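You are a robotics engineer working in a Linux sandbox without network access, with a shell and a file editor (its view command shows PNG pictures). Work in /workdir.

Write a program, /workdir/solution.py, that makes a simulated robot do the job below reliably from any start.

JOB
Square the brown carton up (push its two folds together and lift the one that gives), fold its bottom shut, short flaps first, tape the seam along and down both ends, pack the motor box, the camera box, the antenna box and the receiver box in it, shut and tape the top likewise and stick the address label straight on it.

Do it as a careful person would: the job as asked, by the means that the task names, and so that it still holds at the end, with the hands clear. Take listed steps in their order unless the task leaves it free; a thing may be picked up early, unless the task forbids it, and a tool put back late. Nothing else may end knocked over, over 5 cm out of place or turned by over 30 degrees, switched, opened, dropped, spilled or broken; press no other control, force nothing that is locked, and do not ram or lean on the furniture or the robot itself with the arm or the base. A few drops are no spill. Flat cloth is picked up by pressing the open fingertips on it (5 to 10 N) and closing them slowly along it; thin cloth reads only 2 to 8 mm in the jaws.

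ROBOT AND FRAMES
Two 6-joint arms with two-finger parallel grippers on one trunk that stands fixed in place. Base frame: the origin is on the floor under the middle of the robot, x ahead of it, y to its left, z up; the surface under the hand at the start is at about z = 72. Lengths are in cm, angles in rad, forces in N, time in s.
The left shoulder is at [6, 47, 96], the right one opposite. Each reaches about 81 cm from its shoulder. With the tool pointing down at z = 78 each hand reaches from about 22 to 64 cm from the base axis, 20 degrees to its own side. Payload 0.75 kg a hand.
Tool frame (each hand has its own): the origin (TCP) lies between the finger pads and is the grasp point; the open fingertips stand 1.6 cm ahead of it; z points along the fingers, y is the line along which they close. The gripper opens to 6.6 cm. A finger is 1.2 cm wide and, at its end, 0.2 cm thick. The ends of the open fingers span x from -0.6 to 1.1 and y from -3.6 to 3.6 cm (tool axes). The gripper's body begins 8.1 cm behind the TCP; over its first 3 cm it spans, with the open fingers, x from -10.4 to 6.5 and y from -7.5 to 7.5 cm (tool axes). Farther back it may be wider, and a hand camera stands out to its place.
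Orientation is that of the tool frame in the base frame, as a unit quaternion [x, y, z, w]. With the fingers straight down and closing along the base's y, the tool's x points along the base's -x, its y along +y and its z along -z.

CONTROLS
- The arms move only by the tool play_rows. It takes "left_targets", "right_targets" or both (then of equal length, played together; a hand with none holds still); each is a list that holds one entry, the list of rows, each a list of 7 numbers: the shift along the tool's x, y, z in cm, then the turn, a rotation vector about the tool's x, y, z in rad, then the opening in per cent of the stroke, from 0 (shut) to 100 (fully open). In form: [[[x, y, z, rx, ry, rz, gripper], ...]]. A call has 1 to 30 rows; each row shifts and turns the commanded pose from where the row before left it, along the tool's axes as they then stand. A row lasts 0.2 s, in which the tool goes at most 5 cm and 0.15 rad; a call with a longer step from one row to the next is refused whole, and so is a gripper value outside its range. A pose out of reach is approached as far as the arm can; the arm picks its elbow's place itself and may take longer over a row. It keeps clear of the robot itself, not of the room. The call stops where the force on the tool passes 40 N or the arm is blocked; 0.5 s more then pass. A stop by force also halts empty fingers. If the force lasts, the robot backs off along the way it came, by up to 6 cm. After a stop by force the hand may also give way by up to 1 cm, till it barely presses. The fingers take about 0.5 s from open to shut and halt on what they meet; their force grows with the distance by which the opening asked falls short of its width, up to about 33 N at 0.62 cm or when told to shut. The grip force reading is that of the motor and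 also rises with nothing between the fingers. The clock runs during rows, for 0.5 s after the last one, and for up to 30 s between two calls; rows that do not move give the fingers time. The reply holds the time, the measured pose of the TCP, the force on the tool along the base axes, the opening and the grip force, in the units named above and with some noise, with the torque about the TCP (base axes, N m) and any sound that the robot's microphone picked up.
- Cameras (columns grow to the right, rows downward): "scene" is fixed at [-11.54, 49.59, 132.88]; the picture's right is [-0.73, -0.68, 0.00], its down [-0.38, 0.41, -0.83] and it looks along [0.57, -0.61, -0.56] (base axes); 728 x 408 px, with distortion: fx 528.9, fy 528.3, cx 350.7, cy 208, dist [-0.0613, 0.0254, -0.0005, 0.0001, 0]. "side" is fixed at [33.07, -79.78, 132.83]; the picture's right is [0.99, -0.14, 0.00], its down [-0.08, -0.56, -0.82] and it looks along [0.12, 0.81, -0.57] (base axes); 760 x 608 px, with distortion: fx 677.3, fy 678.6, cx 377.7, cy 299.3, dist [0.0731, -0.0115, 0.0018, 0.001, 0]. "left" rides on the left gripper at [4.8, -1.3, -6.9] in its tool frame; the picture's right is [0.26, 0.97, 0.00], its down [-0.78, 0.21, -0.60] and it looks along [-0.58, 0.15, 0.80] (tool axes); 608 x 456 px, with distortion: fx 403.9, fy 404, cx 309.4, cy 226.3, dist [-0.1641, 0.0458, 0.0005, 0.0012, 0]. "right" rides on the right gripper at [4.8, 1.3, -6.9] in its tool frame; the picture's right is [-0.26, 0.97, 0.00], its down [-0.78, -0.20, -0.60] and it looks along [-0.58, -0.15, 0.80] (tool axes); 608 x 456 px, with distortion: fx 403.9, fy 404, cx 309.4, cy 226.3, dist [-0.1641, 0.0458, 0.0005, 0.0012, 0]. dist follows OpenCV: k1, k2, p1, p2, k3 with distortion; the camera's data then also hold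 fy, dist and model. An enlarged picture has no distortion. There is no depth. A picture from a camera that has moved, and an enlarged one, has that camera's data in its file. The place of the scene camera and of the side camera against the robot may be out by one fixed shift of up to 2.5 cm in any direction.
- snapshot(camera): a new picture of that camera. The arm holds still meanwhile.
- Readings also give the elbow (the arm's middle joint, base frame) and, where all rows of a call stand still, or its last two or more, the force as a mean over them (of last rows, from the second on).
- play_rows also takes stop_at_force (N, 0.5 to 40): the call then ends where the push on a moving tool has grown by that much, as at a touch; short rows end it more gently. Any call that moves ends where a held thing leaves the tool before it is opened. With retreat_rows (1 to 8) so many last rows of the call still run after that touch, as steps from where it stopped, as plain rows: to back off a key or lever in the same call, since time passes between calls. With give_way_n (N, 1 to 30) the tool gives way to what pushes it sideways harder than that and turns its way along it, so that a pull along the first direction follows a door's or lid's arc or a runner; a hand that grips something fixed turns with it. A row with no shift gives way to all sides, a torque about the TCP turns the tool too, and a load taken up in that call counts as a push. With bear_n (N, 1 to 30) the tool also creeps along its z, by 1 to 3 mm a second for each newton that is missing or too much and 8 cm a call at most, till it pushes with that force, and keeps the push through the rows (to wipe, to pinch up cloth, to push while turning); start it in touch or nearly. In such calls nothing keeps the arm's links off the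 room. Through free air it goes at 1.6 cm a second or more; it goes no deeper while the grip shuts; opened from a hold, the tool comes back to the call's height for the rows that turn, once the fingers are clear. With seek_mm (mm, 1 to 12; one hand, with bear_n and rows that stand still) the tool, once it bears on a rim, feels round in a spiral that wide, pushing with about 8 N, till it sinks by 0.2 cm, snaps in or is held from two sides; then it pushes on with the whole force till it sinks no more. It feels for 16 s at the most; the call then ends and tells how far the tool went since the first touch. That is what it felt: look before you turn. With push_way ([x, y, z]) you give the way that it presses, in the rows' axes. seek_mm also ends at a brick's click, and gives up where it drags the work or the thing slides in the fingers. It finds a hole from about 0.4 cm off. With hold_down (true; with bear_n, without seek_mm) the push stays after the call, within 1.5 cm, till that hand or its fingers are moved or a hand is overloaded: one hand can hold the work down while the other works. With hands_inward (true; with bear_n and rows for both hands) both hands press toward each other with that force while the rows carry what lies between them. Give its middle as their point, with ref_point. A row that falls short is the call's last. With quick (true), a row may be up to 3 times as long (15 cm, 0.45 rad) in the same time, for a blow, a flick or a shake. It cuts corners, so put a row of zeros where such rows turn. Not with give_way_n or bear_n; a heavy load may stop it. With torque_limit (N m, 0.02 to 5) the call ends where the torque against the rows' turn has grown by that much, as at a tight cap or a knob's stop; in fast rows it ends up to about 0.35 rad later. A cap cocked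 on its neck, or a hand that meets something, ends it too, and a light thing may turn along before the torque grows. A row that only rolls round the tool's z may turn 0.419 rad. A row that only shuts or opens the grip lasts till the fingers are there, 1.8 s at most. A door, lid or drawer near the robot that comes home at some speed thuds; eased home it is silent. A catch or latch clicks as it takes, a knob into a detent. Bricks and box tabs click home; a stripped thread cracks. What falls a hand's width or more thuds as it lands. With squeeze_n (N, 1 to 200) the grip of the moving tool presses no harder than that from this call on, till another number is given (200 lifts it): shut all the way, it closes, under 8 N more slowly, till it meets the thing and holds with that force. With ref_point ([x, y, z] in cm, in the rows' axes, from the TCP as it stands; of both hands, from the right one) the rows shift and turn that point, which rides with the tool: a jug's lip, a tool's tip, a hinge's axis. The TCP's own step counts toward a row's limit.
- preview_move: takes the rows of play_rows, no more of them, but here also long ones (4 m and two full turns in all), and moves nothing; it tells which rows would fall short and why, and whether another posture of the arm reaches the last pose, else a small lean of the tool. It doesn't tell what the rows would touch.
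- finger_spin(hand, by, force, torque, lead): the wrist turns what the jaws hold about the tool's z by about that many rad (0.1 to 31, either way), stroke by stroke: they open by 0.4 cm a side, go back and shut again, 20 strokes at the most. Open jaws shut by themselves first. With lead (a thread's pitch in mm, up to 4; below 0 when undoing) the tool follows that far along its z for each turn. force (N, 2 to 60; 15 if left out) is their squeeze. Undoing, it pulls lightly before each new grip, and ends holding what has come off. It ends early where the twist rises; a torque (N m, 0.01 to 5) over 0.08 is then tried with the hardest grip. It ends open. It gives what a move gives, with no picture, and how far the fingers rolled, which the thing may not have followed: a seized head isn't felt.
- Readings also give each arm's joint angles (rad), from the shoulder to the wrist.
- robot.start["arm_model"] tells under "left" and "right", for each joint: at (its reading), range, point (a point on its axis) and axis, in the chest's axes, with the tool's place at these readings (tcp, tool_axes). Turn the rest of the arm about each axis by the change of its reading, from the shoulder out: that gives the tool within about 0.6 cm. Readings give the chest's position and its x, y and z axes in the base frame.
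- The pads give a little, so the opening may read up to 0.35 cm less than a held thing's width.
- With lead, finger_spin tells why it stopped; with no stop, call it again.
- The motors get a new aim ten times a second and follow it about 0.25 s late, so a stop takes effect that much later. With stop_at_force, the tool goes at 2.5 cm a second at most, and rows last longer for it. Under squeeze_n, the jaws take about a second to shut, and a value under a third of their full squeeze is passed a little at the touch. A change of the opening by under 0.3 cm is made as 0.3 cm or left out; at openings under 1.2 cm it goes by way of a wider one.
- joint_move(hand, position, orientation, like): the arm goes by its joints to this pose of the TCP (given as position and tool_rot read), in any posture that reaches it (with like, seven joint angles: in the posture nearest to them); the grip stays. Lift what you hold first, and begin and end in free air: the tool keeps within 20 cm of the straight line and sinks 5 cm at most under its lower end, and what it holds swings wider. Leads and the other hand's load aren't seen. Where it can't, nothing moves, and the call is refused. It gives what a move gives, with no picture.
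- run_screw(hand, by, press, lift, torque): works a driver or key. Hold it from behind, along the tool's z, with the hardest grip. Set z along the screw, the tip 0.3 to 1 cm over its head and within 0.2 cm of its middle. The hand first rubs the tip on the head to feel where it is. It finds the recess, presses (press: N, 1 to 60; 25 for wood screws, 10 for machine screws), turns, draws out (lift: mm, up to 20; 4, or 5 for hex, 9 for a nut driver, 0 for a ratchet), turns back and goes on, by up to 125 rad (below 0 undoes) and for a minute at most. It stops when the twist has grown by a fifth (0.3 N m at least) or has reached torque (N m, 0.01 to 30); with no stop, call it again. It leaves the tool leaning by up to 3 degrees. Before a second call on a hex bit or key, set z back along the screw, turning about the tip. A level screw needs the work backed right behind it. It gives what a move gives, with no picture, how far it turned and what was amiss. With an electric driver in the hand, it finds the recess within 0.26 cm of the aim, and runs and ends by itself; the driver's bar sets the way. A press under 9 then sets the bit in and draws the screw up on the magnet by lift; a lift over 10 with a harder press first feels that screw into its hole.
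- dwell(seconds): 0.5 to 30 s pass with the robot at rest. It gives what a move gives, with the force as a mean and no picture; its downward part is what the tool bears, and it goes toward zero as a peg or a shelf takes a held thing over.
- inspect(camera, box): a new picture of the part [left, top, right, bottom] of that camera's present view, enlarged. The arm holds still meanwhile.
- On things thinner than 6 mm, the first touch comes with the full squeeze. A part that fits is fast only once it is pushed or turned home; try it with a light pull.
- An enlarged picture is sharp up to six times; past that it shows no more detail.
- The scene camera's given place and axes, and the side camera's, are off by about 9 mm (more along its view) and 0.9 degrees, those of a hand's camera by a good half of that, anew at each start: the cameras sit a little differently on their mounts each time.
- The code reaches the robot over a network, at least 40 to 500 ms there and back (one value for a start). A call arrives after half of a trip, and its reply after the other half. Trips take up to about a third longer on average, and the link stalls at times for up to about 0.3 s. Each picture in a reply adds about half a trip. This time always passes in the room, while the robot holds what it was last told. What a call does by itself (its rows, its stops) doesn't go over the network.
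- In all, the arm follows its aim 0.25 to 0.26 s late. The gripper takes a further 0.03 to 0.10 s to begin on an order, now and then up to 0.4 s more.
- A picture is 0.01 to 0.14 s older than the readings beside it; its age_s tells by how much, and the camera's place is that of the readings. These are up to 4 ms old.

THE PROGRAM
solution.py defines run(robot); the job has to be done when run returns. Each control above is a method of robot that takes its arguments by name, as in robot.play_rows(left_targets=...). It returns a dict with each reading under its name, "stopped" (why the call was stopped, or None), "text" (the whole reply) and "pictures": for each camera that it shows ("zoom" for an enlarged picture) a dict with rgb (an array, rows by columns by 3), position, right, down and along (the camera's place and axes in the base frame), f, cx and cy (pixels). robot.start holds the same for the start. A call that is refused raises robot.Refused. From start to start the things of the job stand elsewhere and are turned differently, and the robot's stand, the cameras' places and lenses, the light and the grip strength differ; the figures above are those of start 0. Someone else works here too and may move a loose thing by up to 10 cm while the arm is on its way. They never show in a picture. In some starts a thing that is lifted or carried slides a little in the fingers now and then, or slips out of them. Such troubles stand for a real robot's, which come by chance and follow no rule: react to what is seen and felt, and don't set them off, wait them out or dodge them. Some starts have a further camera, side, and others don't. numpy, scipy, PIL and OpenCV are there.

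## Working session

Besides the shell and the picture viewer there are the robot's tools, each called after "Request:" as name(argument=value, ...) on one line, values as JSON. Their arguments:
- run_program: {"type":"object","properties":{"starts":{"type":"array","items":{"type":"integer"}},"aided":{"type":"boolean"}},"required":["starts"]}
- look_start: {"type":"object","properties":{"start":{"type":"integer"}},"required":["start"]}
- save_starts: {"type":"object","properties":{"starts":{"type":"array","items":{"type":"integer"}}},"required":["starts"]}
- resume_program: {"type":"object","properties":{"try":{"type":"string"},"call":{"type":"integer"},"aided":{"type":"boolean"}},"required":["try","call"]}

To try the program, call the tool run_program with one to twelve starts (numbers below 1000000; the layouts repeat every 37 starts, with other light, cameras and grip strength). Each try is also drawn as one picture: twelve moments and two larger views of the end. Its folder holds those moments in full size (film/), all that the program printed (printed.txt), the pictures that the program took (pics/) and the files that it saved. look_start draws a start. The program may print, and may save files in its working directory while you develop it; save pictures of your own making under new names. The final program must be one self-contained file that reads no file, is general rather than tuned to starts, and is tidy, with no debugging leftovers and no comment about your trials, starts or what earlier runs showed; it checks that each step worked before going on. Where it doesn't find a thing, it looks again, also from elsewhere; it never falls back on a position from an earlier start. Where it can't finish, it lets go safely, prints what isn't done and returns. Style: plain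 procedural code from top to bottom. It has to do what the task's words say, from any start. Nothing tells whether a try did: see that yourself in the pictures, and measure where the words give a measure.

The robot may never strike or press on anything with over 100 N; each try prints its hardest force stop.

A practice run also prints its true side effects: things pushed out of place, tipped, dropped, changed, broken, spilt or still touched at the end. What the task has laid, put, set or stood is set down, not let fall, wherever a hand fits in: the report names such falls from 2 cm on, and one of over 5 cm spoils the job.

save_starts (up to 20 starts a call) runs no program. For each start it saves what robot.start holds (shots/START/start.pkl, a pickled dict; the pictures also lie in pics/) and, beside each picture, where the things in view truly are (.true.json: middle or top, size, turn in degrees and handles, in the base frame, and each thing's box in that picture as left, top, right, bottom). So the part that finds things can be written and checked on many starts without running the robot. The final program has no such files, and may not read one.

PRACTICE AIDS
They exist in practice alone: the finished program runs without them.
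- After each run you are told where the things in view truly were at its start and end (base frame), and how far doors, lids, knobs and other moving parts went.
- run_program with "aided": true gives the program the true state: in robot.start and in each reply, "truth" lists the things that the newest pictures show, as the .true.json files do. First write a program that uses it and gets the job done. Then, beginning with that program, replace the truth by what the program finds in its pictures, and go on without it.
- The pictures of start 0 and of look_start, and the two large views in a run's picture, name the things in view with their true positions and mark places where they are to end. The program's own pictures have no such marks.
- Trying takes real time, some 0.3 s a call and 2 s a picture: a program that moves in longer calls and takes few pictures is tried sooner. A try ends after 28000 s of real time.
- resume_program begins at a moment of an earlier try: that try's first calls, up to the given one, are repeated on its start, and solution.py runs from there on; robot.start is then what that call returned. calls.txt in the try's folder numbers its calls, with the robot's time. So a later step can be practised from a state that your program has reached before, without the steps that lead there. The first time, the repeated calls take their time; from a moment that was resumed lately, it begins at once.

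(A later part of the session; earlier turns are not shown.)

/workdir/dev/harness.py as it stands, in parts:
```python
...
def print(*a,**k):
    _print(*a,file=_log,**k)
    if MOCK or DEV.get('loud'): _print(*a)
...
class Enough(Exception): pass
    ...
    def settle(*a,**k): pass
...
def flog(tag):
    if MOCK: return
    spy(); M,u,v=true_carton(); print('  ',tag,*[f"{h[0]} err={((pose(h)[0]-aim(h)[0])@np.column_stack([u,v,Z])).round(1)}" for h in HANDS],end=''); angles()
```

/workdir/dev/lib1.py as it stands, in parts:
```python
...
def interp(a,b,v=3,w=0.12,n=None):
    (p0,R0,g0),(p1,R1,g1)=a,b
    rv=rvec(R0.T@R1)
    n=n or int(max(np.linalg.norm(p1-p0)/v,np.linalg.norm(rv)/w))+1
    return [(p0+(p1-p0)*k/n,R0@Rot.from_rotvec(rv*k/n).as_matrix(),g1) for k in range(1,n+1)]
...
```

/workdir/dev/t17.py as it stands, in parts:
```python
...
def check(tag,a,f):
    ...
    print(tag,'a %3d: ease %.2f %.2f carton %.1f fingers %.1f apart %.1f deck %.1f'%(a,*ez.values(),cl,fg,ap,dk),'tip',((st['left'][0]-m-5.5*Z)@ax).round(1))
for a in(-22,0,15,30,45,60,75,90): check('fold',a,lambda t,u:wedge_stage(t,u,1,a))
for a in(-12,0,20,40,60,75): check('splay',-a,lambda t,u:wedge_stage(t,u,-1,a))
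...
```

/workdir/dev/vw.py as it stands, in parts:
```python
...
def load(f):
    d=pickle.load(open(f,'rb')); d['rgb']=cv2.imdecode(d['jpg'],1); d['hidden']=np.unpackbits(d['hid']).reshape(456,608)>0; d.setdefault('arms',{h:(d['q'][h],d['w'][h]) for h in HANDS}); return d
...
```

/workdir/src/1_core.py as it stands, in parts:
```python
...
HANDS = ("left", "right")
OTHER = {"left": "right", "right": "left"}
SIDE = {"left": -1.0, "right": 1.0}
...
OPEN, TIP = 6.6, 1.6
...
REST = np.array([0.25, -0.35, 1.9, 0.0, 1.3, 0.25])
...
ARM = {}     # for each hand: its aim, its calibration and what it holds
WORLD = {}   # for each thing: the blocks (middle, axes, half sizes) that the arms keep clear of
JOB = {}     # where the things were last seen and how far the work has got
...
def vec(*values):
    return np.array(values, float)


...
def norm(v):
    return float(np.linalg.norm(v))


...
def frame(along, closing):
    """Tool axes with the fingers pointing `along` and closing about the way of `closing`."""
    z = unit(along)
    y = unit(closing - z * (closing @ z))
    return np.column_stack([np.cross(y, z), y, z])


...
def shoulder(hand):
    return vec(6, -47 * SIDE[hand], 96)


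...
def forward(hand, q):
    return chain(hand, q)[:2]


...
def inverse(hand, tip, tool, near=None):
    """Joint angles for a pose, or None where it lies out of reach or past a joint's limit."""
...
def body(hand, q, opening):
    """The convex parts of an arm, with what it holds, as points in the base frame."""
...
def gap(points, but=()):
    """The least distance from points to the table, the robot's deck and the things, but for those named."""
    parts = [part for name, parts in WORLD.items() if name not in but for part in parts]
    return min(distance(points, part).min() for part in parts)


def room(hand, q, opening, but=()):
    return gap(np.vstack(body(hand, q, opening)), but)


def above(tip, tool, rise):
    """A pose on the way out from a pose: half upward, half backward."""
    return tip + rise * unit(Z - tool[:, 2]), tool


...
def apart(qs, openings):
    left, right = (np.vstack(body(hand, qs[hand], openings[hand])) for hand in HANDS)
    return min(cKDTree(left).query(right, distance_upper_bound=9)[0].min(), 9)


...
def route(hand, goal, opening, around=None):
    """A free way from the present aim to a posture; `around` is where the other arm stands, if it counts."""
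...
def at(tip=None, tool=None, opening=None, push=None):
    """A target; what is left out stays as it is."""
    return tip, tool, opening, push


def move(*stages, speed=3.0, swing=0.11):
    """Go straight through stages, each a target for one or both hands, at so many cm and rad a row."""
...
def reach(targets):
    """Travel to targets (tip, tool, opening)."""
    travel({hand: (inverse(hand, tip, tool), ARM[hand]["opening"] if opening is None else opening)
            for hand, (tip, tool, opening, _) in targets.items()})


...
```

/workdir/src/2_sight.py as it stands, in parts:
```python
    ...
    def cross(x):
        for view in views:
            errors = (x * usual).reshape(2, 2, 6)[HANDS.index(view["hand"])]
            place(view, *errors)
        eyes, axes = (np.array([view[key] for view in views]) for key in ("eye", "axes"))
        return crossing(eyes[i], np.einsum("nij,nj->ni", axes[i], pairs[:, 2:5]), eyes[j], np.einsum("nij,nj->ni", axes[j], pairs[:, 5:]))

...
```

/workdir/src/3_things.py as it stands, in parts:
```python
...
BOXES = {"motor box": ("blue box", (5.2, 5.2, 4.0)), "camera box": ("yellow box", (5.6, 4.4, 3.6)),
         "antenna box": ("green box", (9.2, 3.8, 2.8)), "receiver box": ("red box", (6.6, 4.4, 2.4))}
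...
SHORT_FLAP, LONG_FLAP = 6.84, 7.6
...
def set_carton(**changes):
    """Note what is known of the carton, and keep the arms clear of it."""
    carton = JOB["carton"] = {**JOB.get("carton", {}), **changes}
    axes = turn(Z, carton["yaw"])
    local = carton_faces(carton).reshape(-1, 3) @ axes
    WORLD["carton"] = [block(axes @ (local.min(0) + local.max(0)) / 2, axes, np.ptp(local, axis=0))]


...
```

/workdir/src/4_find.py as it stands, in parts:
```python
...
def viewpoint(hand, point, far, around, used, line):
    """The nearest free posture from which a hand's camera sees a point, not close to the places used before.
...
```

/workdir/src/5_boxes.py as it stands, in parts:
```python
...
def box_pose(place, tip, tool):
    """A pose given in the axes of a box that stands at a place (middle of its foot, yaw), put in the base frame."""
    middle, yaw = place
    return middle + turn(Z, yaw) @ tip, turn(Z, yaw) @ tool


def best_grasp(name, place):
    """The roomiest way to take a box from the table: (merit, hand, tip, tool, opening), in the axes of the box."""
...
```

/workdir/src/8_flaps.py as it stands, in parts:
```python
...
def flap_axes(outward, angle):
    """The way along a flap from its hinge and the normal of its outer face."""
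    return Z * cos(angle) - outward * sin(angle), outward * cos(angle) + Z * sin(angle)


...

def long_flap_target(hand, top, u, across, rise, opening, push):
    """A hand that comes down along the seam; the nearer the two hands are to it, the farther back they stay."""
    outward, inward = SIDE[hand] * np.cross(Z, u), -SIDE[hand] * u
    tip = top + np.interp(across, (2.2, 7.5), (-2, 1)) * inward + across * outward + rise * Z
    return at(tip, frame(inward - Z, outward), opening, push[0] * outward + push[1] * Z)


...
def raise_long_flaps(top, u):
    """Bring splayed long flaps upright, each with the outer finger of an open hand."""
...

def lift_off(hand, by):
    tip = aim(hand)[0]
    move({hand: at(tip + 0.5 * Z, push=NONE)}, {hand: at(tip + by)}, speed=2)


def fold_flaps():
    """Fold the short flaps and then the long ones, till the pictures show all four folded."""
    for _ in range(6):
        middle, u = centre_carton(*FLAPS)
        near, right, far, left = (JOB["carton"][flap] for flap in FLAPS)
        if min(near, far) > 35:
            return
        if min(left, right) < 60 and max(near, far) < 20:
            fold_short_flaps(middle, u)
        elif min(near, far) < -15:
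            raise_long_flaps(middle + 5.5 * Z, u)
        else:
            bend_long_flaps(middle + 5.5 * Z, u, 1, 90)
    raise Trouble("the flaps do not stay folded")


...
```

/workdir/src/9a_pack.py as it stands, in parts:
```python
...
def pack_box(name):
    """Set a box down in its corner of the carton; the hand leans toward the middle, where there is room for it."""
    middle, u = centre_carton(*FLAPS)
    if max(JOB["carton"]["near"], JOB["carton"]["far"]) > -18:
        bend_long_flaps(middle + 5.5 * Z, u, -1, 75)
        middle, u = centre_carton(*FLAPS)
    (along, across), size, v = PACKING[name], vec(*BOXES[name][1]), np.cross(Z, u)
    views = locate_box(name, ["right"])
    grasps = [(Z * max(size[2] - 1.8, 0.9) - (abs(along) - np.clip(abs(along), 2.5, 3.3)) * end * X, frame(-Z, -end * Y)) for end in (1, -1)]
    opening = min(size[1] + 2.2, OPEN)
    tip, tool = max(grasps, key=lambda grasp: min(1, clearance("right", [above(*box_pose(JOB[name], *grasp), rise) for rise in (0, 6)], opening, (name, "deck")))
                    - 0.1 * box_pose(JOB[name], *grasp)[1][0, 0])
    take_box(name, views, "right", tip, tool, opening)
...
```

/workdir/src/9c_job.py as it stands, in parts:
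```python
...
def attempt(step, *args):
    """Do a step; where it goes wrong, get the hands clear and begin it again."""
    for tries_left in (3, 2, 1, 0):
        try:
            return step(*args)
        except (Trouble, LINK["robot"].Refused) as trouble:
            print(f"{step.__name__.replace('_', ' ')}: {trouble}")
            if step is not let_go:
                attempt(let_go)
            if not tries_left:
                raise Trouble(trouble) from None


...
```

```bash
cd /workdir && sed -n 1,30p bak/src_0800/9a_pack.py; sed -i 's/bend_long_flaps(middle + 5.5 \* Z, u, -1, 75)/bend_long_flaps(middle + 5.5 * Z, u, -1, 70)/' src/9a_pack.py; cat dev/mock.py; dev/r 105_start0/ck_fold_flaps1.pkl && python3 dev/mock.py 0 105_start0/ck_fold_flaps1.pkl 2>&1 | tail -30
```

```text
# ---------------------------------------------------------------- packing

PACKING = {"motor box": (2.2, -3.5), "camera box": (2.3, 3.4), "antenna box": (-5.7, -3.4), "receiver box": (-4.9, 2.6)}
FLOOR = TABLE + 0.8


def splay_point(top, outward, angle, off=0.0):
    """Where a fingertip bears on the inner face of a long flap that leans outward, and the force that bends it there."""
    along, normal = flap_axes(outward, -angle)
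    lever = np.interp(angle, (40, 80), (5.6, 4.2))
    return top + 7.65 * outward + lever * along - (0.4 + off) * normal, np.interp(angle, (-5, 10, 90), (0, 23, 33)) / lever * normal * (not off)


def splay_long_flaps(middle, u):
    """Bend both long flaps outward, so that a hand fits in between them."""
    v, top, near = np.cross(Z, u), middle + 5.5 * Z, JOB["carton"]["near"]

    def far_target(angle, off=0.0):
        tip, push = splay_point(top + 0.5 * u, v, angle, off)
        lean = np.interp(angle, (20, 70), (26, 10))
        return at(tip, frame(-u * sin(lean) + 0.15 * v - Z * cos(lean), -u), 0, push)

    def near_target(angle):
        tip, push = splay_point(top - 1.5 * u, -v, angle)
        opening = np.interp(angle, (10, 45), (1, 3.4))
        return at(tip - (opening / 2 + 0.2) * v, frame(u - Z, -v), opening, push)

    left = top - 2.5 * u
#!/usr/bin/env python3
"kinematic dry run of solution.py: mock.py START [ck.pkl]"
import sys,os,runpy,pickle,json,glob,copy,numpy as np
from scipy.spatial.transform import Rotation as Rot
sys.path.insert(0,'/workdir/dev'); import lib1 as L
s=sys.argv[1]; os.makedirs('/tmp/mock',exist_ok=True); os.chdir('/tmp/mock')
class Refused(Exception): pass
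class Robot:
    Refused=Refused
    def __init__(s_):
        s_.start=pickle.load(open(f'/workdir/shots/{s}/start.pkl','rb'))
        s_.r={k:v for k,v in s_.start.items() if k not in('pictures','truth')}; s_.r['pictures']={}; s_.r['text']=''; s_.n=0
        if len(sys.argv)>2: s_.r=pickle.load(open('/workdir/runs/'+sys.argv[2],'rb'))['reply']; s_.r.pop('truth',0); s_.start={**s_.start,**s_.r,'pictures':s_.start['pictures']}
        s_.P={h:L.read_pose(h,s_.r) for h in L.HANDS}
    def play_rows(s_,**kw):
        r=s_.r=copy.deepcopy(s_.r); s_.n+=1; r['stopped']=None
        for h in L.HANDS:
            rows=kw.get(h+'_targets')
            if not rows: continue
            p,R=s_.P[h]; q=L.joints(h,r); assert len(rows[0])<=30
            for x in rows[0]:
                x=np.array(x); assert np.linalg.norm(x[:3])<=5 and np.linalg.norm(x[3:6])<=0.15,x
                p=p+R@x[:3]; R=R@Rot.from_rotvec(x[3:6]).as_matrix(); q2=L.ik(h,p,R,q)
                if q2 is None: print('MOCK: out of reach',h,p); continue
                if np.abs(q2-q).max()>0.45: print('MOCK: joint jump',h,q,q2)
                q=q2
            s_.P[h]=(p,R); r[h+'_position']=list(p); r[h+'_tool_rot']=list(Rot.from_matrix(R).as_quat()); r[h+'_joint angles']=list(np.insert(q,2,0)); r[h+'_width']=x[6]*.066
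            n=len(rows[0])
        r['time_s']=round(r['time_s']+0.2*n+0.7,1); return r
    def snapshot(s_,camera): return dict(text='',stopped=None,pictures={camera:s_.start['pictures'].get(camera)})
    def dwell(s_,seconds): return s_.r
R=Robot(); runpy.run_path('/workdir/solution.py')['run'](R); print('MOCK OK',R.n,'calls',R.r['time_s'],'s')
07:54:07
CHECKPOINT tape_half1 call 163 t=315.2 real=1
  slide [-6.    1.14  0.9 ]
CHECKPOINT tape_half2 call 195 t=390.2 real=2
  slide [-6.    1.14  0.9 ]
CHECKPOINT turn_over1 call 247 t=526.2 real=5
CHECKPOINT pack_box1 call 255 t=553.8 real=6
   in carton 0.5 1
CHECKPOINT pack_box2 call 278 t=599.7 real=7
   in carton 0.5 1
CHECKPOINT pack_box3 call 292 t=630.1 real=7
   in carton 0.5 1
CHECKPOINT pack_box4 call 306 t=659.7 real=8
   in carton 0.5 1
CHECKPOINT fold_flaps2 call 320 t=690.5 real=8
CHECKPOINT tape_half3 call 346 t=759.5 real=9
  slide [-6.    1.14  0.9 ]
CHECKPOINT tape_half4 call 378 t=834.3 real=10
  slide [-6.    1.14  0.9 ]
CHECKPOINT stick_label1 call 430 t=970.9 real=12
   pinch (2.01, 13, -1, 25, -20, -1)
CHECKPOINT travel1 call 465 t=1068.4 real=13
CHECKPOINT end call 466 t=1072.1 real=13
END travel1 t 1072.1 calls 466 real 13
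MOCK OK 322 calls 1072.1 s
```

```bash
cd /workdir && dev/r 105_start0/ck_fold_flaps1.pkl pack_box2; ls runs | tail -5
```

```text
07:54:26
106_start6
107_start0
107_start1
107_start3
107_start5
```

Request:
resume_program(try="105_start0", call=144, aided=true)

```text
start 0: the program ran to its end; ended at 1424 s after 808 calls; force stops 0; side effects: ct motor is still touched; ct camera is still touched; ct antenna is still touched; ct receiver is still touched; picture: runs/108_start0/film.png
truly, at the start (base frame, cm): brown carton middle [44.3, -10.8, 72.2], turned -108.0 degrees; motor box middle [37.4, 23.9, 74.0], turned 157.0 degrees; brown carton inside top [40.1, -9.4, 79.8], turned -108.0 degrees; camera box middle [31.3, 6.9, 73.8], turned 117.0 degrees; antenna box middle [46.6, 22.0, 73.4], turned -79.0 degrees; receiver box middle [41.0, 9.2, 73.2], turned 88.0 degrees; address label middle [56.1, 13.2, 79.5], turned -66.0 degrees; label feeder middle [59.6, 14.8, 75.7], turned -66.0 degrees; brown carton left bottom flap middle [37.3, -4.9, 72.8], turned to 0.0 degrees (shut 90.0, open 0.0); brown carton back bottom flap middle [31.3, -22.4, 73.1], turned to 0.0 degrees (shut 90.0, open 0.0); brown carton front bottom flap middle [35.9, -8.1, 72.2], turned to 0.0 degrees (shut 90.0, open 0.0); brown carton back wall middle [39.8, -25.1, 73.1], turned to 178.0 degrees (shut 90.0, open 0.0); brown carton right bottom flap middle [30.6, -25.8, 72.4], turned to -0.0 degrees (shut 90.0, open 0.0); brown carton left wall middle [45.4, -7.5, 72.8], turned to 2.0 degrees (shut 90.0, open 0.0); brown carton right wall middle [38.7, -28.4, 72.4], turned to 2.0 degrees (shut 90.0, open 0.0); brown carton back top flap middle [48.2, -27.8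, 73.1], turned to 0.0 degrees (shut 90.0, open 0.0)
truly, at the end (base frame, cm): brown carton middle [27.0, -8.1, 84.6], turned -105.0 degrees; motor box middle [13.8, 4.7, 85.3], turned 89.0 degrees; brown carton inside top [34.4, -10.1, 89.1], turned -105.0 degrees; camera box middle [14.0, -5.1, 85.1], turned 179.0 degrees; antenna box middle [4.2, 4.7, 84.7], turned 179.0 degrees; receiver box middle [3.9, -4.9, 84.5], turned -1.0 degrees; address label middle [56.1, 13.2, 79.5], turned -66.0 degrees; brown carton back bottom flap middle [40.4, -12.3, 93.3], turned to 21.1 degrees (shut 90.0, open 0.0); brown carton front bottom flap middle [29.7, -8.8, 92.3], turned to 46.7 degrees (shut 90.0, open 0.0); brown carton left bottom flap middle [36.1, -3.2, 89.0], turned to 94.2 degrees (shut 90.0, open 0.0); brown carton right bottom flap middle [32.6, -17.5, 89.1], turned to 93.5 degrees (shut 90.0, open 0.0); brown carton back wall middle [41.7, -12.6, 84.6], turned to 92.4 degrees (shut 90.0, open 0.0); brown carton left wall middle [37.3, 0.4, 84.6], turned to 87.6 degrees (shut 90.0, open 0.0); brown carton right wall middle [31.4, -21.2, 84.6], turned to 87.6 degrees (shut 90.0, open 0.0); brown carton back top flap middle [41.6, -12.6, 75.8], turned to 1.5 degrees (shut 90.0, open 0.0); brown carton left top flap middle [37.3, 0.4, 76.2], turned to 0.0 degrees (shut 90.0, open 0.0)
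truly, parts that move: brown carton left bottom flap turns from 90 (shut) to 0 (open) degrees: 0 at the start, 0 to 172 on the way, 94.2 at the end; brown carton back bottom flap turns from 90 (shut) to 0 (open) degrees: 0 at the start, 0 to 43.5 on the way, 21.1 at the end; brown carton front bottom flap turns from 90 (shut) to 0 (open) degrees: 0 at the start, 0 to 90.4 on the way, 46.7 at the end; brown carton back wall turns from 90 (shut) to 0 (open) degrees: 178 at the start, 80.5 to 178 on the way, 92.4 at the end; brown carton right bottom flap turns from 90 (shut) to 0 (open) degrees: -0 at the start, -0 to 172 on the way, 93.5 at the end; brown carton left wall turns from 90 (shut) to 0 (open) degrees: 2 at the start, 2 to 99.5 on the way, 87.6 at the end; brown carton right wall turns from 90 (shut) to 0 (open) degrees: 2 at the start, 2 to 99.5 on the way, 87.6 at the end; brown carton back top flap turns from 90 (shut) to 0 (open) degrees: 0 at the start, -6.3 to 3.2 on the way, 1.5 at the end
END fold_flaps1 t 1424.2 calls 952 real 1296 
 fold_flaps1@314 : the flaps do not stay folded 
 fold_flaps1@525 : the flaps do not stay folded 
 fold_flaps1@736 : the flaps do not stay folded 
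 fold_flaps1@948 : the flaps do not stay folded
```

```bash
cd /workdir && W=230 dev/lg 108_start0 . 'TROUBLE' | head -50
```

```text
269.0 carton x 38.7 y -9.1 yaw -90.0 N0 R0 F0 L-6 err [-0.2 0.3 0.1] yaw 1.0 q=0.96
295.1 carton x 38.9 y -9.2 yaw -90.2 N0 R95 F0 L95 err [-0.1 0. 0.1] yaw 0.8 q=0.92
0 l err=[-0.1 0.3 -0.3] r err=[-0.3 -0. -0.9] carton [31.4, -9.2, 84.6] -91.0 90 Bb=2.7 Fb=2.3 Lb=94.8 Rb=94.7
15 l err=[ 0.1 -0.1 -0.2] r err=[ 0. 0.2 -0.8] carton [31.4, -9.2, 84.6] -97.0 90 Bb=12.4 Fb=12.5 Lb=94.8 Rb=94.7
30 l err=[ 0.6 -0.7 0.1] r err=[ 0. 0.4 -0.2] carton [30.9, -8.2, 84.6] -104.0 90 Bb=17.2 Fb=23.8 Lb=94.8 Rb=94.7
45 l err=[ 1.4 -1.7 -0. ] r err=[-0.1 0.7 0.1] carton [30.7, -8.2, 84.6] -104.0 90 Bb=25.2 Fb=33.4 Lb=94.7 Rb=94.7
60 l err=[ 0.8 -0.8 -0. ] r err=[-0.1 0.7 0.1] carton [30.6, -8.1, 84.6] -105.0 90 Bb=40.3 Fb=58.3 Lb=94.7 Rb=94.7
75 l err=[ 0.6 -0.9 -0.8] r err=[0. 1. 0.4] carton [29.7, -7.8, 84.6] -105.0 90 Bb=42 Fb=78.7 Lb=94.7 Rb=94.7
90 l err=[ 0.7 -1.1 -0.7] r err=[0.3 1.8 0.6] carton [29.4, -7.7, 84.5] -105.0 90 Bb=43.5 Fb=90.4 Lb=94.7 Rb=94.7
320.5 carton x 48.5 y -11.0 yaw -98.1 N48 R95 F24 L95 err [0.1 0.2 0.1] yaw 0.9 q=0.93
tw eased plan 90.0 true-plan -3.0 hands-aim -0.5 span -0.3 mid err [-0. 0.1 -0.3] mid [39. -8.9 87.3] true [23.8 -8.9 84.6]
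340.9 carton x 38.9 y -8.9 yaw -90.9 N48 R95 F24 L95 err [-0.1 0.5 0.1] yaw 2.1 q=0.91
0 l err=[-0.3 0.6 -0.4] r err=[-0.1 -0.4 -0.5] carton [31.4, -9.3, 84.6] -93.0 90 Bb=18.8 Fb=46.3 Lb=94.5 Rb=94
15 l err=[-0.9 1.5 -0.7] r err=[-0.2 -0.7 -0.7] carton [31.2, -9.2, 84.6] -93.0 90 Bb=19.7 Fb=46.3 Lb=94.5 Rb=94
30 l err=[-0.9 1.2 -0.8] r err=[-0.2 -0.8 -0.5] carton [29.9, -8.9, 84.6] -97.0 90 Bb=24.4 Fb=50 Lb=94.4 Rb=94
45 l err=[-0.9 1.1 -0.7] r err=[-0.1 -0.7 -0.4] carton [29.5, -8.8, 84.6] -98.0 90 Bb=32.7 Fb=64.6 Lb=94.4 Rb=94
60 l err=[-1.2 1. -1.1] r err=[ 0.2 -0.7 -0.8] carton [27.1, -8.1, 84.6] -103.0 90 Bb=21.9 Fb=46.8 Lb=94.4 Rb=94
75 l err=[-0.9 0.5 -1.5] r err=[ 0.3 -0.6 -0.5] carton [26.3, -8.1, 84.6] -104.0 90 Bb=22.1 Fb=46.7 Lb=94.4 Rb=94
90 l err=[-0.7 0.3 -1.2] r err=[0.1 0. 0.7] carton [26.7, -8.1, 84.6] -104.0 90 Bb=26.2 Fb=49.8 Lb=94.4 Rb=94
371.3 carton x 33.9 y -9.6 yaw -102.7 N48 R95 F24 L95 err [-0.1 0.2 0.1] yaw 1.3 q=0.90
tw eased plan 90.0 true-plan -2.0 hands-aim -0.3 span -0.3 mid err [-0. 0. -0.] mid [39. -9. 87.6] true [23.7 -9.1 84.6]
391.3 carton x 38.9 y -8.9 yaw -90.5 N48 R95 F24 L95 err [-0.1 0.6 0.1] yaw 1.5 q=0.92
0 l err=[-0.3 0.7 -0.4] r err=[-0.3 -0.4 -1. ] carton [31.3, -9.4, 84.6] -92.0 90 Bb=21.1 Fb=46.7 Lb=94.4 Rb=94
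15 l err=[-0.8 1.3 -0.6] r err=[-0.4 -0.8 -1.2] carton [31.2, -9.4, 84.6] -93.0 90 Bb=21.2 Fb=46.7 Lb=94.4 Rb=94
30 l err=[-0.9 1.1 -0.8] r err=[-0.4 -0.9 -1. ] carton [29.7, -9.0, 84.6] -96.0 90 Bb=24.8 Fb=51.2 Lb=94.3 Rb=94
45 l err=[-0.8 1.2 -0.6] r err=[-0.3 -0.7 -0.7] carton [29.1, -8.9, 84.6] -97.0 90 Bb=32.6 Fb=64.9 Lb=94.3 Rb=94
60 l err=[-1. 1. -0.8] r err=[ 0. -0.8 -1.2] carton [26.8, -8.2, 84.6] -103.0 90 Bb=21.8 Fb=46.8 Lb=94.3 Rb=94
75 l err=[-0.8 0.4 -1.4] r err=[ 0. -0.5 -0.6] carton [26.3, -8.2, 84.6] -103.0 90 Bb=22.5 Fb=46.7 Lb=94.3 Rb=94
90 l err=[-0.5 -0. -1.3] r err=[-0.2 -0. 0.5] carton [26.5, -8.3, 84.6] -103.0 90 Bb=27.7 Fb=50.3 Lb=94.3 Rb=94
419.9 carton x 33.9 y -9.7 yaw -102.3 N48 R95 F24 L95 err [-0.1 0.1 0.1] yaw 0.7 q=0.90
tw eased plan 90.0 true-plan -2.0 hands-aim -0.1 span -0.4 mid err [-0. 0. -0.] mid [39. -9. 87.6] true [23.8 -9.1 84.6]
440.4 carton x 39.0 y -8.9 yaw -90.6 N48 R95 F24 L95 err [-0.1 0.6 0.1] yaw 1.4 q=0.91
0 l err=[-0.4 0.7 -0. ] r err=[-0.1 -0.2 -0.1] carton [31.4, -9.4, 84.6] -92.0 90 Bb=21.1 Fb=46.6 Lb=94.3 Rb=94
15 l err=[-0.8 1.5 -0.4] r err=[-0.3 -0.7 -0.4] carton [31.4, -9.4, 84.6] -92.0 90 Bb=21.1 Fb=46.6 Lb=94.3 Rb=94
30 l err=[-0.9 1.5 -0.4] r err=[-0.1 -0.6 -0.1] carton [30.5, -9.3, 84.6] -94.0 90 Bb=26.5 Fb=47 Lb=94.3 Rb=94
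45 l err=[-0.9 1.3 -0.5] r err=[-0.1 -0.5 0. ] carton [30.1, -9.2, 84.6] -96.0 90 Bb=35.2 Fb=61.1 Lb=94.3 Rb=94
60 l err=[-1. 1.3 -0.4] r err=[ 0.2 -0.6 -0.6] carton [27.3, -8.3, 84.6] -102.0 90 Bb=21.9 Fb=46.8 Lb=94.2 Rb=94
75 l err=[-1.1 0.7 -1.3] r err=[ 0.3 -0.4 -0.6] carton [26.4, -8.1, 84.6] -104.0 90 Bb=21.8 Fb=46.6 Lb=94.2 Rb=94
90 l err=[-0.9 0.4 -1.3] r err=[0.1 0. 0.7] carton [26.7, -8.2, 84.6] -104.0 90 Bb=25.8 Fb=50 Lb=94.2 Rb=94
470.8 carton x 34.1 y -9.8 yaw -102.6 N48 R95 F24 L95 err [-0.1 0. 0.1] yaw 1.4 q=0.91
tw eased plan 90.0 true-plan -2.0 hands-aim -0.5 span -0.5 mid err [ 0.1 0.1 -0.1] mid [39.1 -8.9 87.6] true [23.9 -9.2 84.6]
490.5 carton x 39.0 y -8.9 yaw -91.1 N48 R95 F24 L95 err [-0.2 0.7 0.1] yaw 0.9 q=0.92
0 l err=[-0.2 0.7 -0.3] r err=[-0.3 -0.4 -1.1] carton [31.5, -9.5, 84.6] -92.0 90 Bb=21.1 Fb=46.7 Lb=94.2 Rb=93.9
15 l err=[-0.8 1.5 -0.6] r err=[-0.3 -0.8 -1.2] carton [31.2, -9.4, 84.6] -93.0 90 Bb=21.3 Fb=46.7 Lb=94.2 Rb=93.9
30 l err=[-0.7 1.1 -0.6] r err=[-0.2 -0.8 -1. ] carton [29.8, -9.0, 84.6] -96.0 90 Bb=25.1 Fb=50.7 Lb=94.2 Rb=93.9
45 l err=[-0.7 1.2 -0.5] r err=[-0.1 -0.7 -0.9] carton [29.2, -8.9, 84.6] -97.0 90 Bb=32.8 Fb=64.3 Lb=94.2 Rb=93.9
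60 l err=[-0.9 1.1 -0.9] r err=[ 0. -0.8 -1.4] carton [26.8, -8.2, 84.6] -103.0 90 Bb=21.8 Fb=46.7 Lb=94.1 Rb=93.9
75 l err=[-0.7 0.4 -1.5] r err=[-0. -0.5 -0.6] carton [26.3, -8.2, 84.6] -104.0 90 Bb=22.7 Fb=46.7 Lb=94.1 Rb=93.9
90 l err=[-0.5 -0. -1.3] r err=[-0.3 -0. 0.7] carton [26.7, -8.2, 84.6] -103.0 90 Bb=27.7 Fb=50.1 Lb=94.1 Rb=93.9
```

```bash
cd /workdir && python3 - <<'P'
s=open('src/8_flaps.py').read()
a=s.index('def long_flap_target'); b=s.index('def lift_off')
new='''def long_flap_target(hand, top, u, way, angle, opening, moment=0.0, off=0.0, rise=0.0):
    """A hand that comes down along the seam and bends its long flap inward (way 1) or outward (-1) with a fingertip.

    Open, it stands astride the flap. The two hands push in one line, so that the carton neither slides nor twists.
    """
    outward, inward = SIDE[hand] * np.cross(Z, u), -SIDE[hand] * u
    along, normal = flap_axes(way * outward, way * angle)
    tip = 7.65 * outward + 5.4 * along
    if way * angle < 0:
        tip, normal = 7.65 * outward + LONG_FLAP * along - 2.2 * Z, way * outward
    tip += (0.4 + off) * normal - way * opening / 2 * outward + np.interp(angle, (20, 55), (0.4, -0.6)) * inward + rise * Z
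    fingers = (0.85 + 0.15 * way) * inward - Z - (0 if opening else 0.3) * outward
    return at(top + tip, frame(fingers, outward), opening, -moment / 5.4 * normal)


def bend_long_flaps(top, u, end, astride=True):
    """Bend both long flaps at once to an angle; they spring back about half way."""
    way, starts = np.sign(end), vec(JOB["carton"]["near"], JOB["carton"]["far"])

    def stage(share, moment=0.0, off=0.0, rise=0.0):
        angles = starts + share * (end - starts)
        openings = np.interp(way * angles, (5, 35), (4.6, 2.5)) * astride
        return {hand: long_flap_target(hand, top, u, way, angle, opening, moment, off, rise) for hand, angle, opening in zip(HANDS, angles, openings)}

    reach(stage(0, 0, 1.7, 6))
    move(stage(0, 0, 1.7), speed=1.5)
    settle(*HANDS, within=0.3)
    for k in range(4): move(*[stage(share, np.interp(share, (0, 0.3, 0.9, 1), (0, 22, 30, 30 if astride else 48))) for share in np.linspace(k/4, (k+1)/4, 6)], speed=1); flog(end)
    move(stage(0.9), stage(0.55, 0, 0.5), stage(0.5, 0, 0.8, 6), speed=1.2)
    set_carton(near=0.55 * end, far=0.55 * end)


'''
s=s[:a]+new+s[b:]
s=s.replace('''        elif min(near, far) < -15:
            raise_long_flaps(middle + 5.5 * Z, u)
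        else:
            bend_long_flaps(middle + 5.5 * Z, u, 1, 90)
''','''        elif min(near, far) < 18:
            bend_long_flaps(middle + 5.5 * Z, u, 55)
        else:
            bend_long_flaps(middle + 5.5 * Z, u, 90, astride=False)
''').replace('if min(near, far) > 35:','if min(near, far) > 39:')
open('src/8_flaps.py','w').write(s)
s=open('src/9a_pack.py').read().replace('bend_long_flaps(middle + 5.5 * Z, u, -1, 70)','bend_long_flaps(middle + 5.5 * Z, u, -72)'); open('src/9a_pack.py','w').write(s)
s=open('dev/t17.py').read()
s=s[:s.index('for a in(-22')]+'''def st(way,a,ast,off=0): return lambda t,u:{h:long_flap_target(h,t,u,way,a,np.interp(way*a,(5,35),(4.6,2.5))*ast,0,off) for h in HANDS}
for a in(-50,-30,0,15,30,45,55): check('fold',a,st(1,a,1,1.7*(a<-40)))
for a in(18,30,45,60,75,90): check('fold',a,st(1,a,0))
for a in(10,0,-20,-40,-60,-72): check('splay',a,st(-1,a,1))
'''
open('dev/t17.py','w').write(s)
P
dev/mk; cd dev; python3 t17.py
```

```text
08:19:41
fold a -50: ease 0.15 0.45 carton 1.7 fingers -0.1 apart 9.0 deck 1.4 tip [  0.4 -13.3   2.7]
fold a -30: ease 0.24 0.59 carton 1.7 fingers 0.1 apart 9.0 deck 4.7 tip [ 0.4 -9.5  4.4]
fold a   0: ease 0.20 0.57 carton 1.7 fingers -0.0 apart 4.0 deck 8.4 tip [ 0.4 -5.8  5.4]
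fold a  15: ease 0.15 0.55 carton 1.8 fingers 0.1 apart 2.8 deck 9.0 tip [ 0.4 -4.7  5.3]
fold a  30: ease 0.13 0.54 carton 2.1 fingers -0.0 apart 2.9 deck 9.0 tip [ 0.1 -3.9  4.9]
fold a  45: ease 0.12 0.52 carton 2.6 fingers -0.1 apart 2.1 deck 9.0 tip [-0.3 -2.9  4.1]
fold a  55: ease 0.12 0.50 carton 3.0 fingers -0.1 apart 1.5 deck 9.0 tip [-0.6 -2.2  3.4]
fold a  18: ease -1.00 0.55 carton 2.1 fingers -0.2 apart 9.0 deck 5.7 tip [ 0.4 -6.4  5.3]
fold a  30: ease 0.07 0.58 carton 2.5 fingers -0.2 apart 9.0 deck 6.4 tip [ 0.1 -5.3  4.9]
fold a  45: ease 0.09 0.61 carton 3.2 fingers -0.2 apart 7.4 deck 7.1 tip [-0.3 -4.1  4.1]
fold a  60: ease 0.07 0.62 carton 3.8 fingers -0.2 apart 5.8 deck 7.2 tip [-0.6 -3.2  3. ]
fold a  75: ease 0.05 0.61 carton 3.8 fingers -0.2 apart 4.6 deck 6.5 tip [-0.6 -2.5  1.8]
fold a  90: ease 0.03 0.59 carton 2.8 fingers -0.1 apart 4.0 deck 5.6 tip [-0.6 -2.2  0.4]
splay a  10: ease 0.15 0.63 carton 3.0 fingers 0.4 apart 6.3 deck 6.7 tip [ 0.4 -8.2  5.3]
splay a   0: ease 0.18 0.60 carton 3.0 fingers 0.4 apart 7.8 deck 5.9 tip [ 0.4 -9.6  5.4]
splay a -20: ease 0.22 0.55 carton 3.2 fingers 0.4 apart 9.0 deck 5.2 tip [  0.4 -10.9   5.2]
splay a -40: ease 0.21 0.50 carton 3.4 fingers 0.4 apart 9.0 deck 4.2 tip [  0.4 -12.1   4.4]
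splay a -60: ease 0.19 0.44 carton 4.0 fingers 0.2 apart 9.0 deck 2.3 tip [  0.4 -13.4   3. ]
splay a -72: ease 0.18 0.41 carton 4.4 fingers 0.0 apart 9.0 deck 1.2 tip [  0.4 -13.9   2. ]
```

```bash
cd /workdir && python3 - <<'P'
s=open('src/8_flaps.py').read()
s=s.replace('''    fingers = (0.85 + 0.15 * way) * inward - Z - (0 if opening else 0.3) * outward
    return at(top + tip, frame(fingers, outward), opening, -moment / 5.4 * normal)''','''    return at(top + tip, frame((0.8 + 0.15 * way) * inward - Z, outward), opening, -moment / 5.4 * normal)''')
open('src/8_flaps.py','w').write(s)
P
dev/mk; cd dev; python3 t17.py; cd ..; dev/r 105_start0/ck_fold_flaps1.pkl && python3 dev/mock.py 0 105_start0/ck_fold_flaps1.pkl 2>&1 | tail -3; sed -i 's/for tries_left in (3, 2, 1, 0):/for tries_left in (3, 2, 1, 0):/' src/9c_job.py; dev/r 105_start0/ck_fold_flaps1.pkl tape_half1; sed -i 's/for tries_left in (3, 2, 1, 0):/for tries_left in (0,):/; s/for _ in range(6):\n        middle/XX/' solution.py
```

```text
08:19:54
fold a -50: ease 0.17 0.45 carton 1.9 fingers -0.1 apart 9.0 deck 1.8 tip [  0.4 -13.3   2.7]
fold a -30: ease 0.27 0.59 carton 1.9 fingers 0.1 apart 9.0 deck 5.0 tip [ 0.4 -9.5  4.4]
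fold a   0: ease 0.16 0.57 carton 1.9 fingers -0.0 apart 3.9 deck 8.6 tip [ 0.4 -5.8  5.4]
fold a  15: ease 0.10 0.55 carton 2.0 fingers 0.1 apart 2.7 deck 9.0 tip [ 0.4 -4.7  5.3]
fold a  30: ease 0.09 0.54 carton 2.3 fingers -0.0 apart 2.8 deck 9.0 tip [ 0.1 -3.9  4.9]
fold a  45: ease 0.08 0.51 carton 2.8 fingers -0.1 apart 2.0 deck 9.0 tip [-0.3 -2.9  4.1]
fold a  55: ease 0.08 0.49 carton 3.2 fingers -0.1 apart 1.4 deck 9.0 tip [-0.6 -2.2  3.4]
fold a  18: ease 0.20 0.58 carton 2.0 fingers -0.2 apart 6.8 deck 8.0 tip [ 0.4 -6.4  5.3]
fold a  30: ease 0.17 0.56 carton 2.3 fingers -0.2 apart 6.8 deck 8.7 tip [ 0.1 -5.3  4.9]
fold a  45: ease 0.16 0.53 carton 2.9 fingers -0.2 apart 5.7 deck 9.0 tip [-0.3 -4.1  4.1]
fold a  60: ease 0.15 0.51 carton 3.3 fingers -0.2 apart 4.7 deck 9.0 tip [-0.6 -3.2  3. ]
fold a  75: ease 0.14 0.48 carton 3.7 fingers -0.2 apart 3.8 deck 8.7 tip [-0.6 -2.5  1.8]
fold a  90: ease 0.14 0.47 carton 3.7 fingers -0.1 apart 3.3 deck 7.9 tip [-0.6 -2.2  0.4]
splay a  10: ease 0.08 0.63 carton 3.3 fingers 0.4 apart 6.0 deck 6.7 tip [ 0.4 -8.2  5.3]
splay a   0: ease 0.12 0.59 carton 3.3 fingers 0.4 apart 7.3 deck 5.9 tip [ 0.4 -9.6  5.4]
splay a -20: ease 0.15 0.55 carton 3.5 fingers 0.4 apart 9.0 deck 5.2 tip [  0.4 -10.9   5.2]
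splay a -40: ease 0.19 0.50 carton 3.7 fingers 0.5 apart 9.0 deck 4.2 tip [  0.4 -12.1   4.4]
splay a -60: ease 0.17 0.44 carton 4.1 fingers 0.2 apart 9.0 deck 2.4 tip [  0.4 -13.4   3. ]
splay a -72: ease 0.16 0.40 carton 4.4 fingers 0.1 apart 9.0 deck 1.2 tip [  0.4 -13.9   2. ]
08:19:57
CHECKPOINT end call 471 t=1110.8 real=13
END travel1 t 1110.8 calls 471 real 13
MOCK OK 327 calls 1110.8 s
08:20:11
```

Request:
resume_program(try="105_start0", call=144, aided=true)

```text
start 0: the program ran to its end; ended at 349 s after 43 calls; force stops 0; side effects: ct motor is still touched; ct camera is still touched; ct antenna is still touched; ct receiver is still touched; picture: runs/109_start0/film.png
truly, at the start (base frame, cm): brown carton middle [44.3, -10.8, 72.2], turned -108.0 degrees; motor box middle [37.4, 23.9, 74.0], turned 157.0 degrees; brown carton inside top [40.1, -9.4, 79.8], turned -108.0 degrees; camera box middle [31.3, 6.9, 73.8], turned 117.0 degrees; antenna box middle [46.6, 22.0, 73.4], turned -79.0 degrees; receiver box middle [41.0, 9.2, 73.2], turned 88.0 degrees; address label middle [56.1, 13.2, 79.5], turned -66.0 degrees; label feeder middle [59.6, 14.8, 75.7], turned -66.0 degrees; brown carton left bottom flap middle [37.3, -4.9, 72.8], turned to 0.0 degrees (shut 90.0, open 0.0); brown carton back bottom flap middle [31.3, -22.4, 73.1], turned to 0.0 degrees (shut 90.0, open 0.0); brown carton front bottom flap middle [35.9, -8.1, 72.2], turned to 0.0 degrees (shut 90.0, open 0.0); brown carton back wall middle [39.8, -25.1, 73.1], turned to 178.0 degrees (shut 90.0, open 0.0); brown carton right bottom flap middle [30.6, -25.8, 72.4], turned to -0.0 degrees (shut 90.0, open 0.0); brown carton left wall middle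 [45.4, -7.5, 72.8], turned to 2.0 degrees (shut 90.0, open 0.0); brown carton right wall middle [38.7, -28.4, 72.4], turned to 2.0 degrees (shut 90.0, open 0.0); brown carton back top flap middle [48.2, -27.8, 73.1], turned to 0.0 degrees (shut 90.0, open 0.0)
truly, at the end (base frame, cm): brown carton middle [31.4, -8.8, 84.6], turned -96.0 degrees; motor box middle [13.8, 4.7, 85.3], turned 89.0 degrees; brown carton inside top [39.0, -9.7, 89.1], turned -96.0 degrees; camera box middle [14.0, -5.1, 85.1], turned 179.0 degrees; antenna box middle [4.3, 4.7, 84.7], turned 179.0 degrees; receiver box middle [3.9, -4.9, 84.5], turned -1.0 degrees; address label middle [56.1, 13.2, 79.5], turned -66.0 degrees; brown carton right bottom flap middle [38.3, -17.3, 89.0], turned to 94.6 degrees (shut 90.0, open 0.0); brown carton left bottom flap middle [39.6, -2.6, 89.0], turned to 94.7 degrees (shut 90.0, open 0.0); brown carton right wall middle [37.7, -21.1, 84.6], turned to 87.6 degrees (shut 90.0, open 0.0); brown carton left wall middle [40.2, 1.1, 84.6], turned to 87.6 degrees (shut 90.0, open 0.0); brown carton back bottom flap middle [43.8, -10.8, 92.4], turned to 45.9 degrees (shut 90.0, open 0.0); brown carton front bottom flap middle [34.1, -9.1, 92.3], turned to 46.4 degrees (shut 90.0, open 0.0); brown carton back wall middle [46.6, -11.1, 84.6], turned to 92.4 degrees (shut 90.0, open 0.0); brown carton right top flap middle [37.7, -21.1, 76.2], turned to -0.0 degrees (shut 90.0, open 0.0); brown carton left top flap middle [40.2, 1.1, 76.2], turned to 0.0 degrees (shut 90.0, open 0.0)
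truly, parts that move: brown carton left bottom flap turns from 90 (shut) to 0 (open) degrees: 0 at the start, 0 to 172 on the way, 94.7 at the end; brown carton back bottom flap turns from 90 (shut) to 0 (open) degrees: 0 at the start, 0 to 90.4 on the way, 45.9 at the end; brown carton front bottom flap turns from 90 (shut) to 0 (open) degrees: 0 at the start, 0 to 90.4 on the way, 46.4 at the end; brown carton back wall turns from 90 (shut) to 0 (open) degrees: 178 at the start, 90.7 to 178 on the way, 92.4 at the end; brown carton right bottom flap turns from 90 (shut) to 0 (open) degrees: -0 at the start, -0 to 172 on the way, 94.6 at the end; brown carton left wall turns from 90 (shut) to 0 (open) degrees: 2 at the start, 2 to 89.3 on the way, 87.6 at the end; brown carton right wall turns from 90 (shut) to 0 (open) degrees: 2 at the start, 2 to 89.3 on the way, 87.6 at the end; brown carton back top flap turns from 90 (shut) to 0 (open) degrees: 0 at the start, -1 to 1.1 on the way, 0.8 at the end
END fold_flaps1 t 349.1 calls 187 real 90
```

```bash
cd /workdir && W=230 dev/lg 109_start0 . 'TROUBLE' | head -30
```

```text
268.6 carton x 38.6 y -9.0 yaw -89.9 N0 R0 F0 L0 err [-0.2 0.4 0.1] yaw 1.1 q=0.96
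294.7 carton x 39.0 y -9.1 yaw -90.9 N0 R95 F0 L95 err [-0.1 0.1 0.1] yaw 1.1 q=0.92
55 l err=[ 0.1 -0.2 -0. ] r err=[-0. 0.3 -0.5] carton [31.4, -9.3, 84.6] -91.0 90 Bb=8.3 Fb=10.4 Lb=94.8 Rb=94.6
55 l err=[ 0.5 -0.8 0.2] r err=[-0. 0.4 -0.2] carton [31.0, -9.5, 84.6] -91.0 90 Bb=16.4 Fb=19.3 Lb=94.7 Rb=94.6
55 l err=[ 0.9 -1.2 0. ] r err=[-0.2 0.3 0. ] carton [30.6, -9.5, 84.6] -91.0 90 Bb=26.9 Fb=33.4 Lb=94.7 Rb=94.6
55 l err=[ 0.9 -1.2 0.1] r err=[-0.6 -0.2 -0. ] carton [30.6, -9.5, 84.6] -91.0 90 Bb=46.7 Fb=46.7 Lb=94.7 Rb=94.6
323.5 carton x 39.1 y -9.5 yaw -90.8 N24 R95 F24 L95 err [-0.1 -0. 0.1] yaw 1.2 q=0.90
90 l err=[ 0.3 -0.4 0.1] r err=[-0.2 0.1 -0.3] carton [31.3, -8.8, 84.6] -96.0 90 Bb=36.4 Fb=36.5 Lb=94.7 Rb=94.6
90 l err=[ 0.5 -0.5 0.1] r err=[-0.2 0.3 0.1] carton [31.3, -8.8, 84.6] -96.0 90 Bb=48.8 Fb=51.7 Lb=94.7 Rb=94.6
90 l err=[ 0.1 -0. -0.1] r err=[0.1 0.2 0. ] carton [31.3, -8.8, 84.6] -96.0 90 Bb=67.1 Fb=71.7 Lb=94.7 Rb=94.6
90 l err=[ 0.1 -0.2 -0.5] r err=[ 0. -0. -0.5] carton [31.1, -8.8, 84.6] -96.0 90 Bb=90.4 Fb=90.4 Lb=94.7 Rb=94.6
349.1 carton x 38.9 y -9.3 yaw -95.0 N50 R95 F50 L95 err [-0.1 0.2 0.1] yaw 1.0 q=0.91
carton [31.4, -8.8, 84.6] -96.0 90 Bb=45.9 Fb=46.4 Lb=94.7 Rb=94.6
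CHECKPOINT tape_half1 call 187 t=349.1 real=90
```

```bash
cd /workdir && python3 - <<'P'
s=open('src/8_flaps.py').read()
s=s.replace('''np.interp(angle, (20, 55), (0.4, -0.6)) * inward''','''(0.4 - np.interp(angle, (20, 60), (0, 1)) * (opening > 0)) * inward''')
s=s.replace('(0, 22, 30, 30 if astride else 48)','(0, 25, 33, 33 if astride else 48)').replace('u, 55)','u, 60)')
open('src/8_flaps.py','w').write(s)
P
dev/mk; (cd dev; python3 t17.py | sed -n 7,13p); W=200 dev/lg 105_start3 'park_box3' | head -14; cat dev/ld.py
```

```text
08:22:27
fold a  55: ease 0.07 0.49 carton 3.1 fingers -0.1 apart 1.2 deck 9.0 tip [-0.5 -2.2  3.4]
fold a  18: ease 0.20 0.58 carton 2.0 fingers -0.2 apart 6.8 deck 8.0 tip [ 0.4 -6.4  5.3]
fold a  30: ease 0.15 0.56 carton 2.1 fingers -0.2 apart 6.3 deck 8.7 tip [ 0.4 -5.3  4.9]
fold a  45: ease 0.10 0.53 carton 2.5 fingers -0.2 apart 4.8 deck 9.0 tip [ 0.4 -4.1  4.1]
fold a  60: ease 0.07 0.50 carton 2.7 fingers -0.2 apart 3.4 deck 9.0 tip [ 0.4 -3.2  3. ]
fold a  75: ease 0.06 0.47 carton 3.0 fingers -0.2 apart 2.5 deck 8.7 tip [ 0.4 -2.5  1.8]
fold a  90: ease 0.07 0.46 carton 3.0 fingers -0.1 apart 2.0 deck 7.9 tip [ 0.4 -2.2  0.4]
CHECKPOINT park_box3 call 53 t=86.6 real=93
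89.9 camera box err [ 0.3 -0.3] yaw 1.7 q=0.70 
TROUBLE 89.9 call 55 park_box:1139 > take_box:1082 > reach:486 > travel:468 no free way for the arms
park box: no free way for the arms
99.0 camera box err [ 0.3 -0.4] yaw 0.8 q=0.69 
TROUBLE 99.0 call 61 park_box:1139 > take_box:1082 > reach:486 > travel:468 no free way for the arms
park box: no free way for the arms
108.1 camera box err [ 0.2 -0.4] yaw -1.4 q=0.70 
TROUBLE 108.1 call 67 park_box:1139 > take_box:1082 > reach:486 > travel:468 no free way for the arms
park box: no free way for the arms
117.0 camera box err [ 0.2 -0.3] yaw -1.1 q=0.71 
TROUBLE 117.0 call 73 park_box:1139 > take_box:1082 > reach:486 > travel:468 no free way for the arms
park box: no free way for the arms
Stopped, because no free way for the arms. Not done: finding the things, squaring the carton up, folding its bottom shut, taping the bottom, packing the boxes, shutting the top, taping the top, sticki
"load the sources as one namespace: from ld import *"
import glob,pickle,json,sys,time
for _f in sorted(glob.glob('/workdir/src/[0-9]*.py')): exec(compile(open(_f).read(),_f,'exec'),globals())
np.set_printoptions(precision=2,suppress=True,linewidth=200)
def things(s):
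    T={}
    for f in sorted(glob.glob(f'/workdir/shots/{s}/pics/*.true.json')):
        for t in json.load(open(f))['things']: T[t['name']]=t
    return T
class Still:
    def __init__(s,r): s.start=r
    def snapshot(s,camera): return s.start
def plates(c):
    out=[]
    for f in carton_faces(c):
        a,b=f[1]-f[0],f[3]-f[0]; ax=np.column_stack([unit(a),unit(b),unit(np.cross(a,b))]); out.append(block(f.mean(0),ax,(norm(a),norm(b),0.36)))
    return out
PN=['Nw','Nf','Nu','Rw','Rf','Ru','Fw','Ff','Fu','Lw','Lf','Lu']; BN=['f-','f+','rail','lens','D405','wrist','arm','load']
def touch(hand,tip,tool,opening,c,skip=1.5):
    ARM.setdefault(hand,dict(load=None)); q=inverse(hand,tip,tool)
    if q is None: return 'None'
    best=[]
    for n,part in zip(BN,body(hand,q,opening)):
        if n[0]=='f': part=part[(tip-part)@tool[:,2]>skip]
        best+=[(distance(part,p).min(),n,m) for p,m in zip(plates(c),PN)]
    f=min(b for b in best if b[1][0]=='f'); r=min(b for b in best if b[1][0]!='f')
    return 'e%.2f q6 %.1f %s/%s %.1f %s/%s %.1f'%(ease(hand,q),q[5],f[1],f[2],f[0],r[1],r[2],r[0])
def report(tag,stage,c,skip=1.5):
    qs={h:inverse(h,*stage[h][:2]) for h in stage}
    t=[touch(h,*stage[h][:2],stage[h][2] or 0,c,skip) for h in stage]
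    print(tag,' | '.join(t),'| apart %.1f'%apart(qs,{h:stage[h][2] or 0 for h in HANDS}) if len(qs)==2 and all(q is not None for q in qs.values()) else '')
def CART(x=39.5,y=-10,yaw=-90,**k): return {**dict(x=x,y=y,yaw=yaw,lying=False,shear=90,**UNFOLDED),**k}
```

```bash
cd /workdir/dev && cat > t18.py <<'P'
from ld import *
c=pickle.load(open('/workdir/runs/105_start3/ck_park_box3.pkl','rb')); ARM.update(c['ARM']); WORLD.update(c['WORLD']); JOB.update(c['JOB'])
name='camera box'; print({n:JOB[n] for n in BOXES})
merit,hand,tip,tool,opening=best_grasp(name,JOB[name]); print(merit,hand,tip,opening); P=above(*box_pose(JOB[name],tip,tool),6); print(P)
q=inverse(hand,*P); print(q,room(hand,q,opening),room(hand,q,OPEN))
for n in WORLD: print(n, round(gap(np.vstack(body(hand,q,OPEN)),[m for m in WORLD if m!=n]),1),end='; ')
for h in HANDS: ARM[h]['q']=REST.copy(); ARM[h]['opening']=OPEN
h2=min(HANDS, key=lambda hand: norm(JOB[name][0] - shoulder(hand)) + 5 * SIDE[hand]); qv,_=viewpoint(h2,JOB[name][0]+2*Z,30,REST,[],None); ARM[h2]['q']=qv; print('\nview',h2,qv,forward(h2,qv)[0])
print('route alone',route(hand,q,opening) is not None,'apart at goal',apart({hand:q,OTHER[hand]:ARM[OTHER[hand]]['q']},{h:OPEN for h in HANDS}))
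P
python3 t18.py
```

```text
{'motor box': (array([30.78, 10.42, 72.  ]), np.float64(103.21230734966892)), 'camera box': (array([51.98,  1.23, 72.  ]), np.float64(80.31978191580528)), 'antenna box': (array([ 3.5,  4.8, 83.3]), 0), 'receiver box': (array([ 3.5, -4.8, 83.3]), 180)}
2.2499999999999996 right [0.57 0.   1.4 ] 6.6
(array([51.77,  0.01, 79.12]), array([[-0.14, -0.99,  0.1 ],
       [-0.81,  0.17,  0.57],
       [-0.57,  0.  , -0.82]]))
[ 0.67  0.97  0.99  0.57  0.79 -1.06] 3.374357504090972 3.374357504090972
table 6.8; deck 22.5; label 15.1; feeder 12.4; gun 32.8; carton 7.8; motor box 16.7; camera box 3.4; leaflet 14.7; antenna box 36.1; receiver box 34.0; 
view left [0.67 0.39 1.63 0.64 0.68 0.85] [43.63  6.77 91.53]
route alone True apart at goal 4.095133805830068
```

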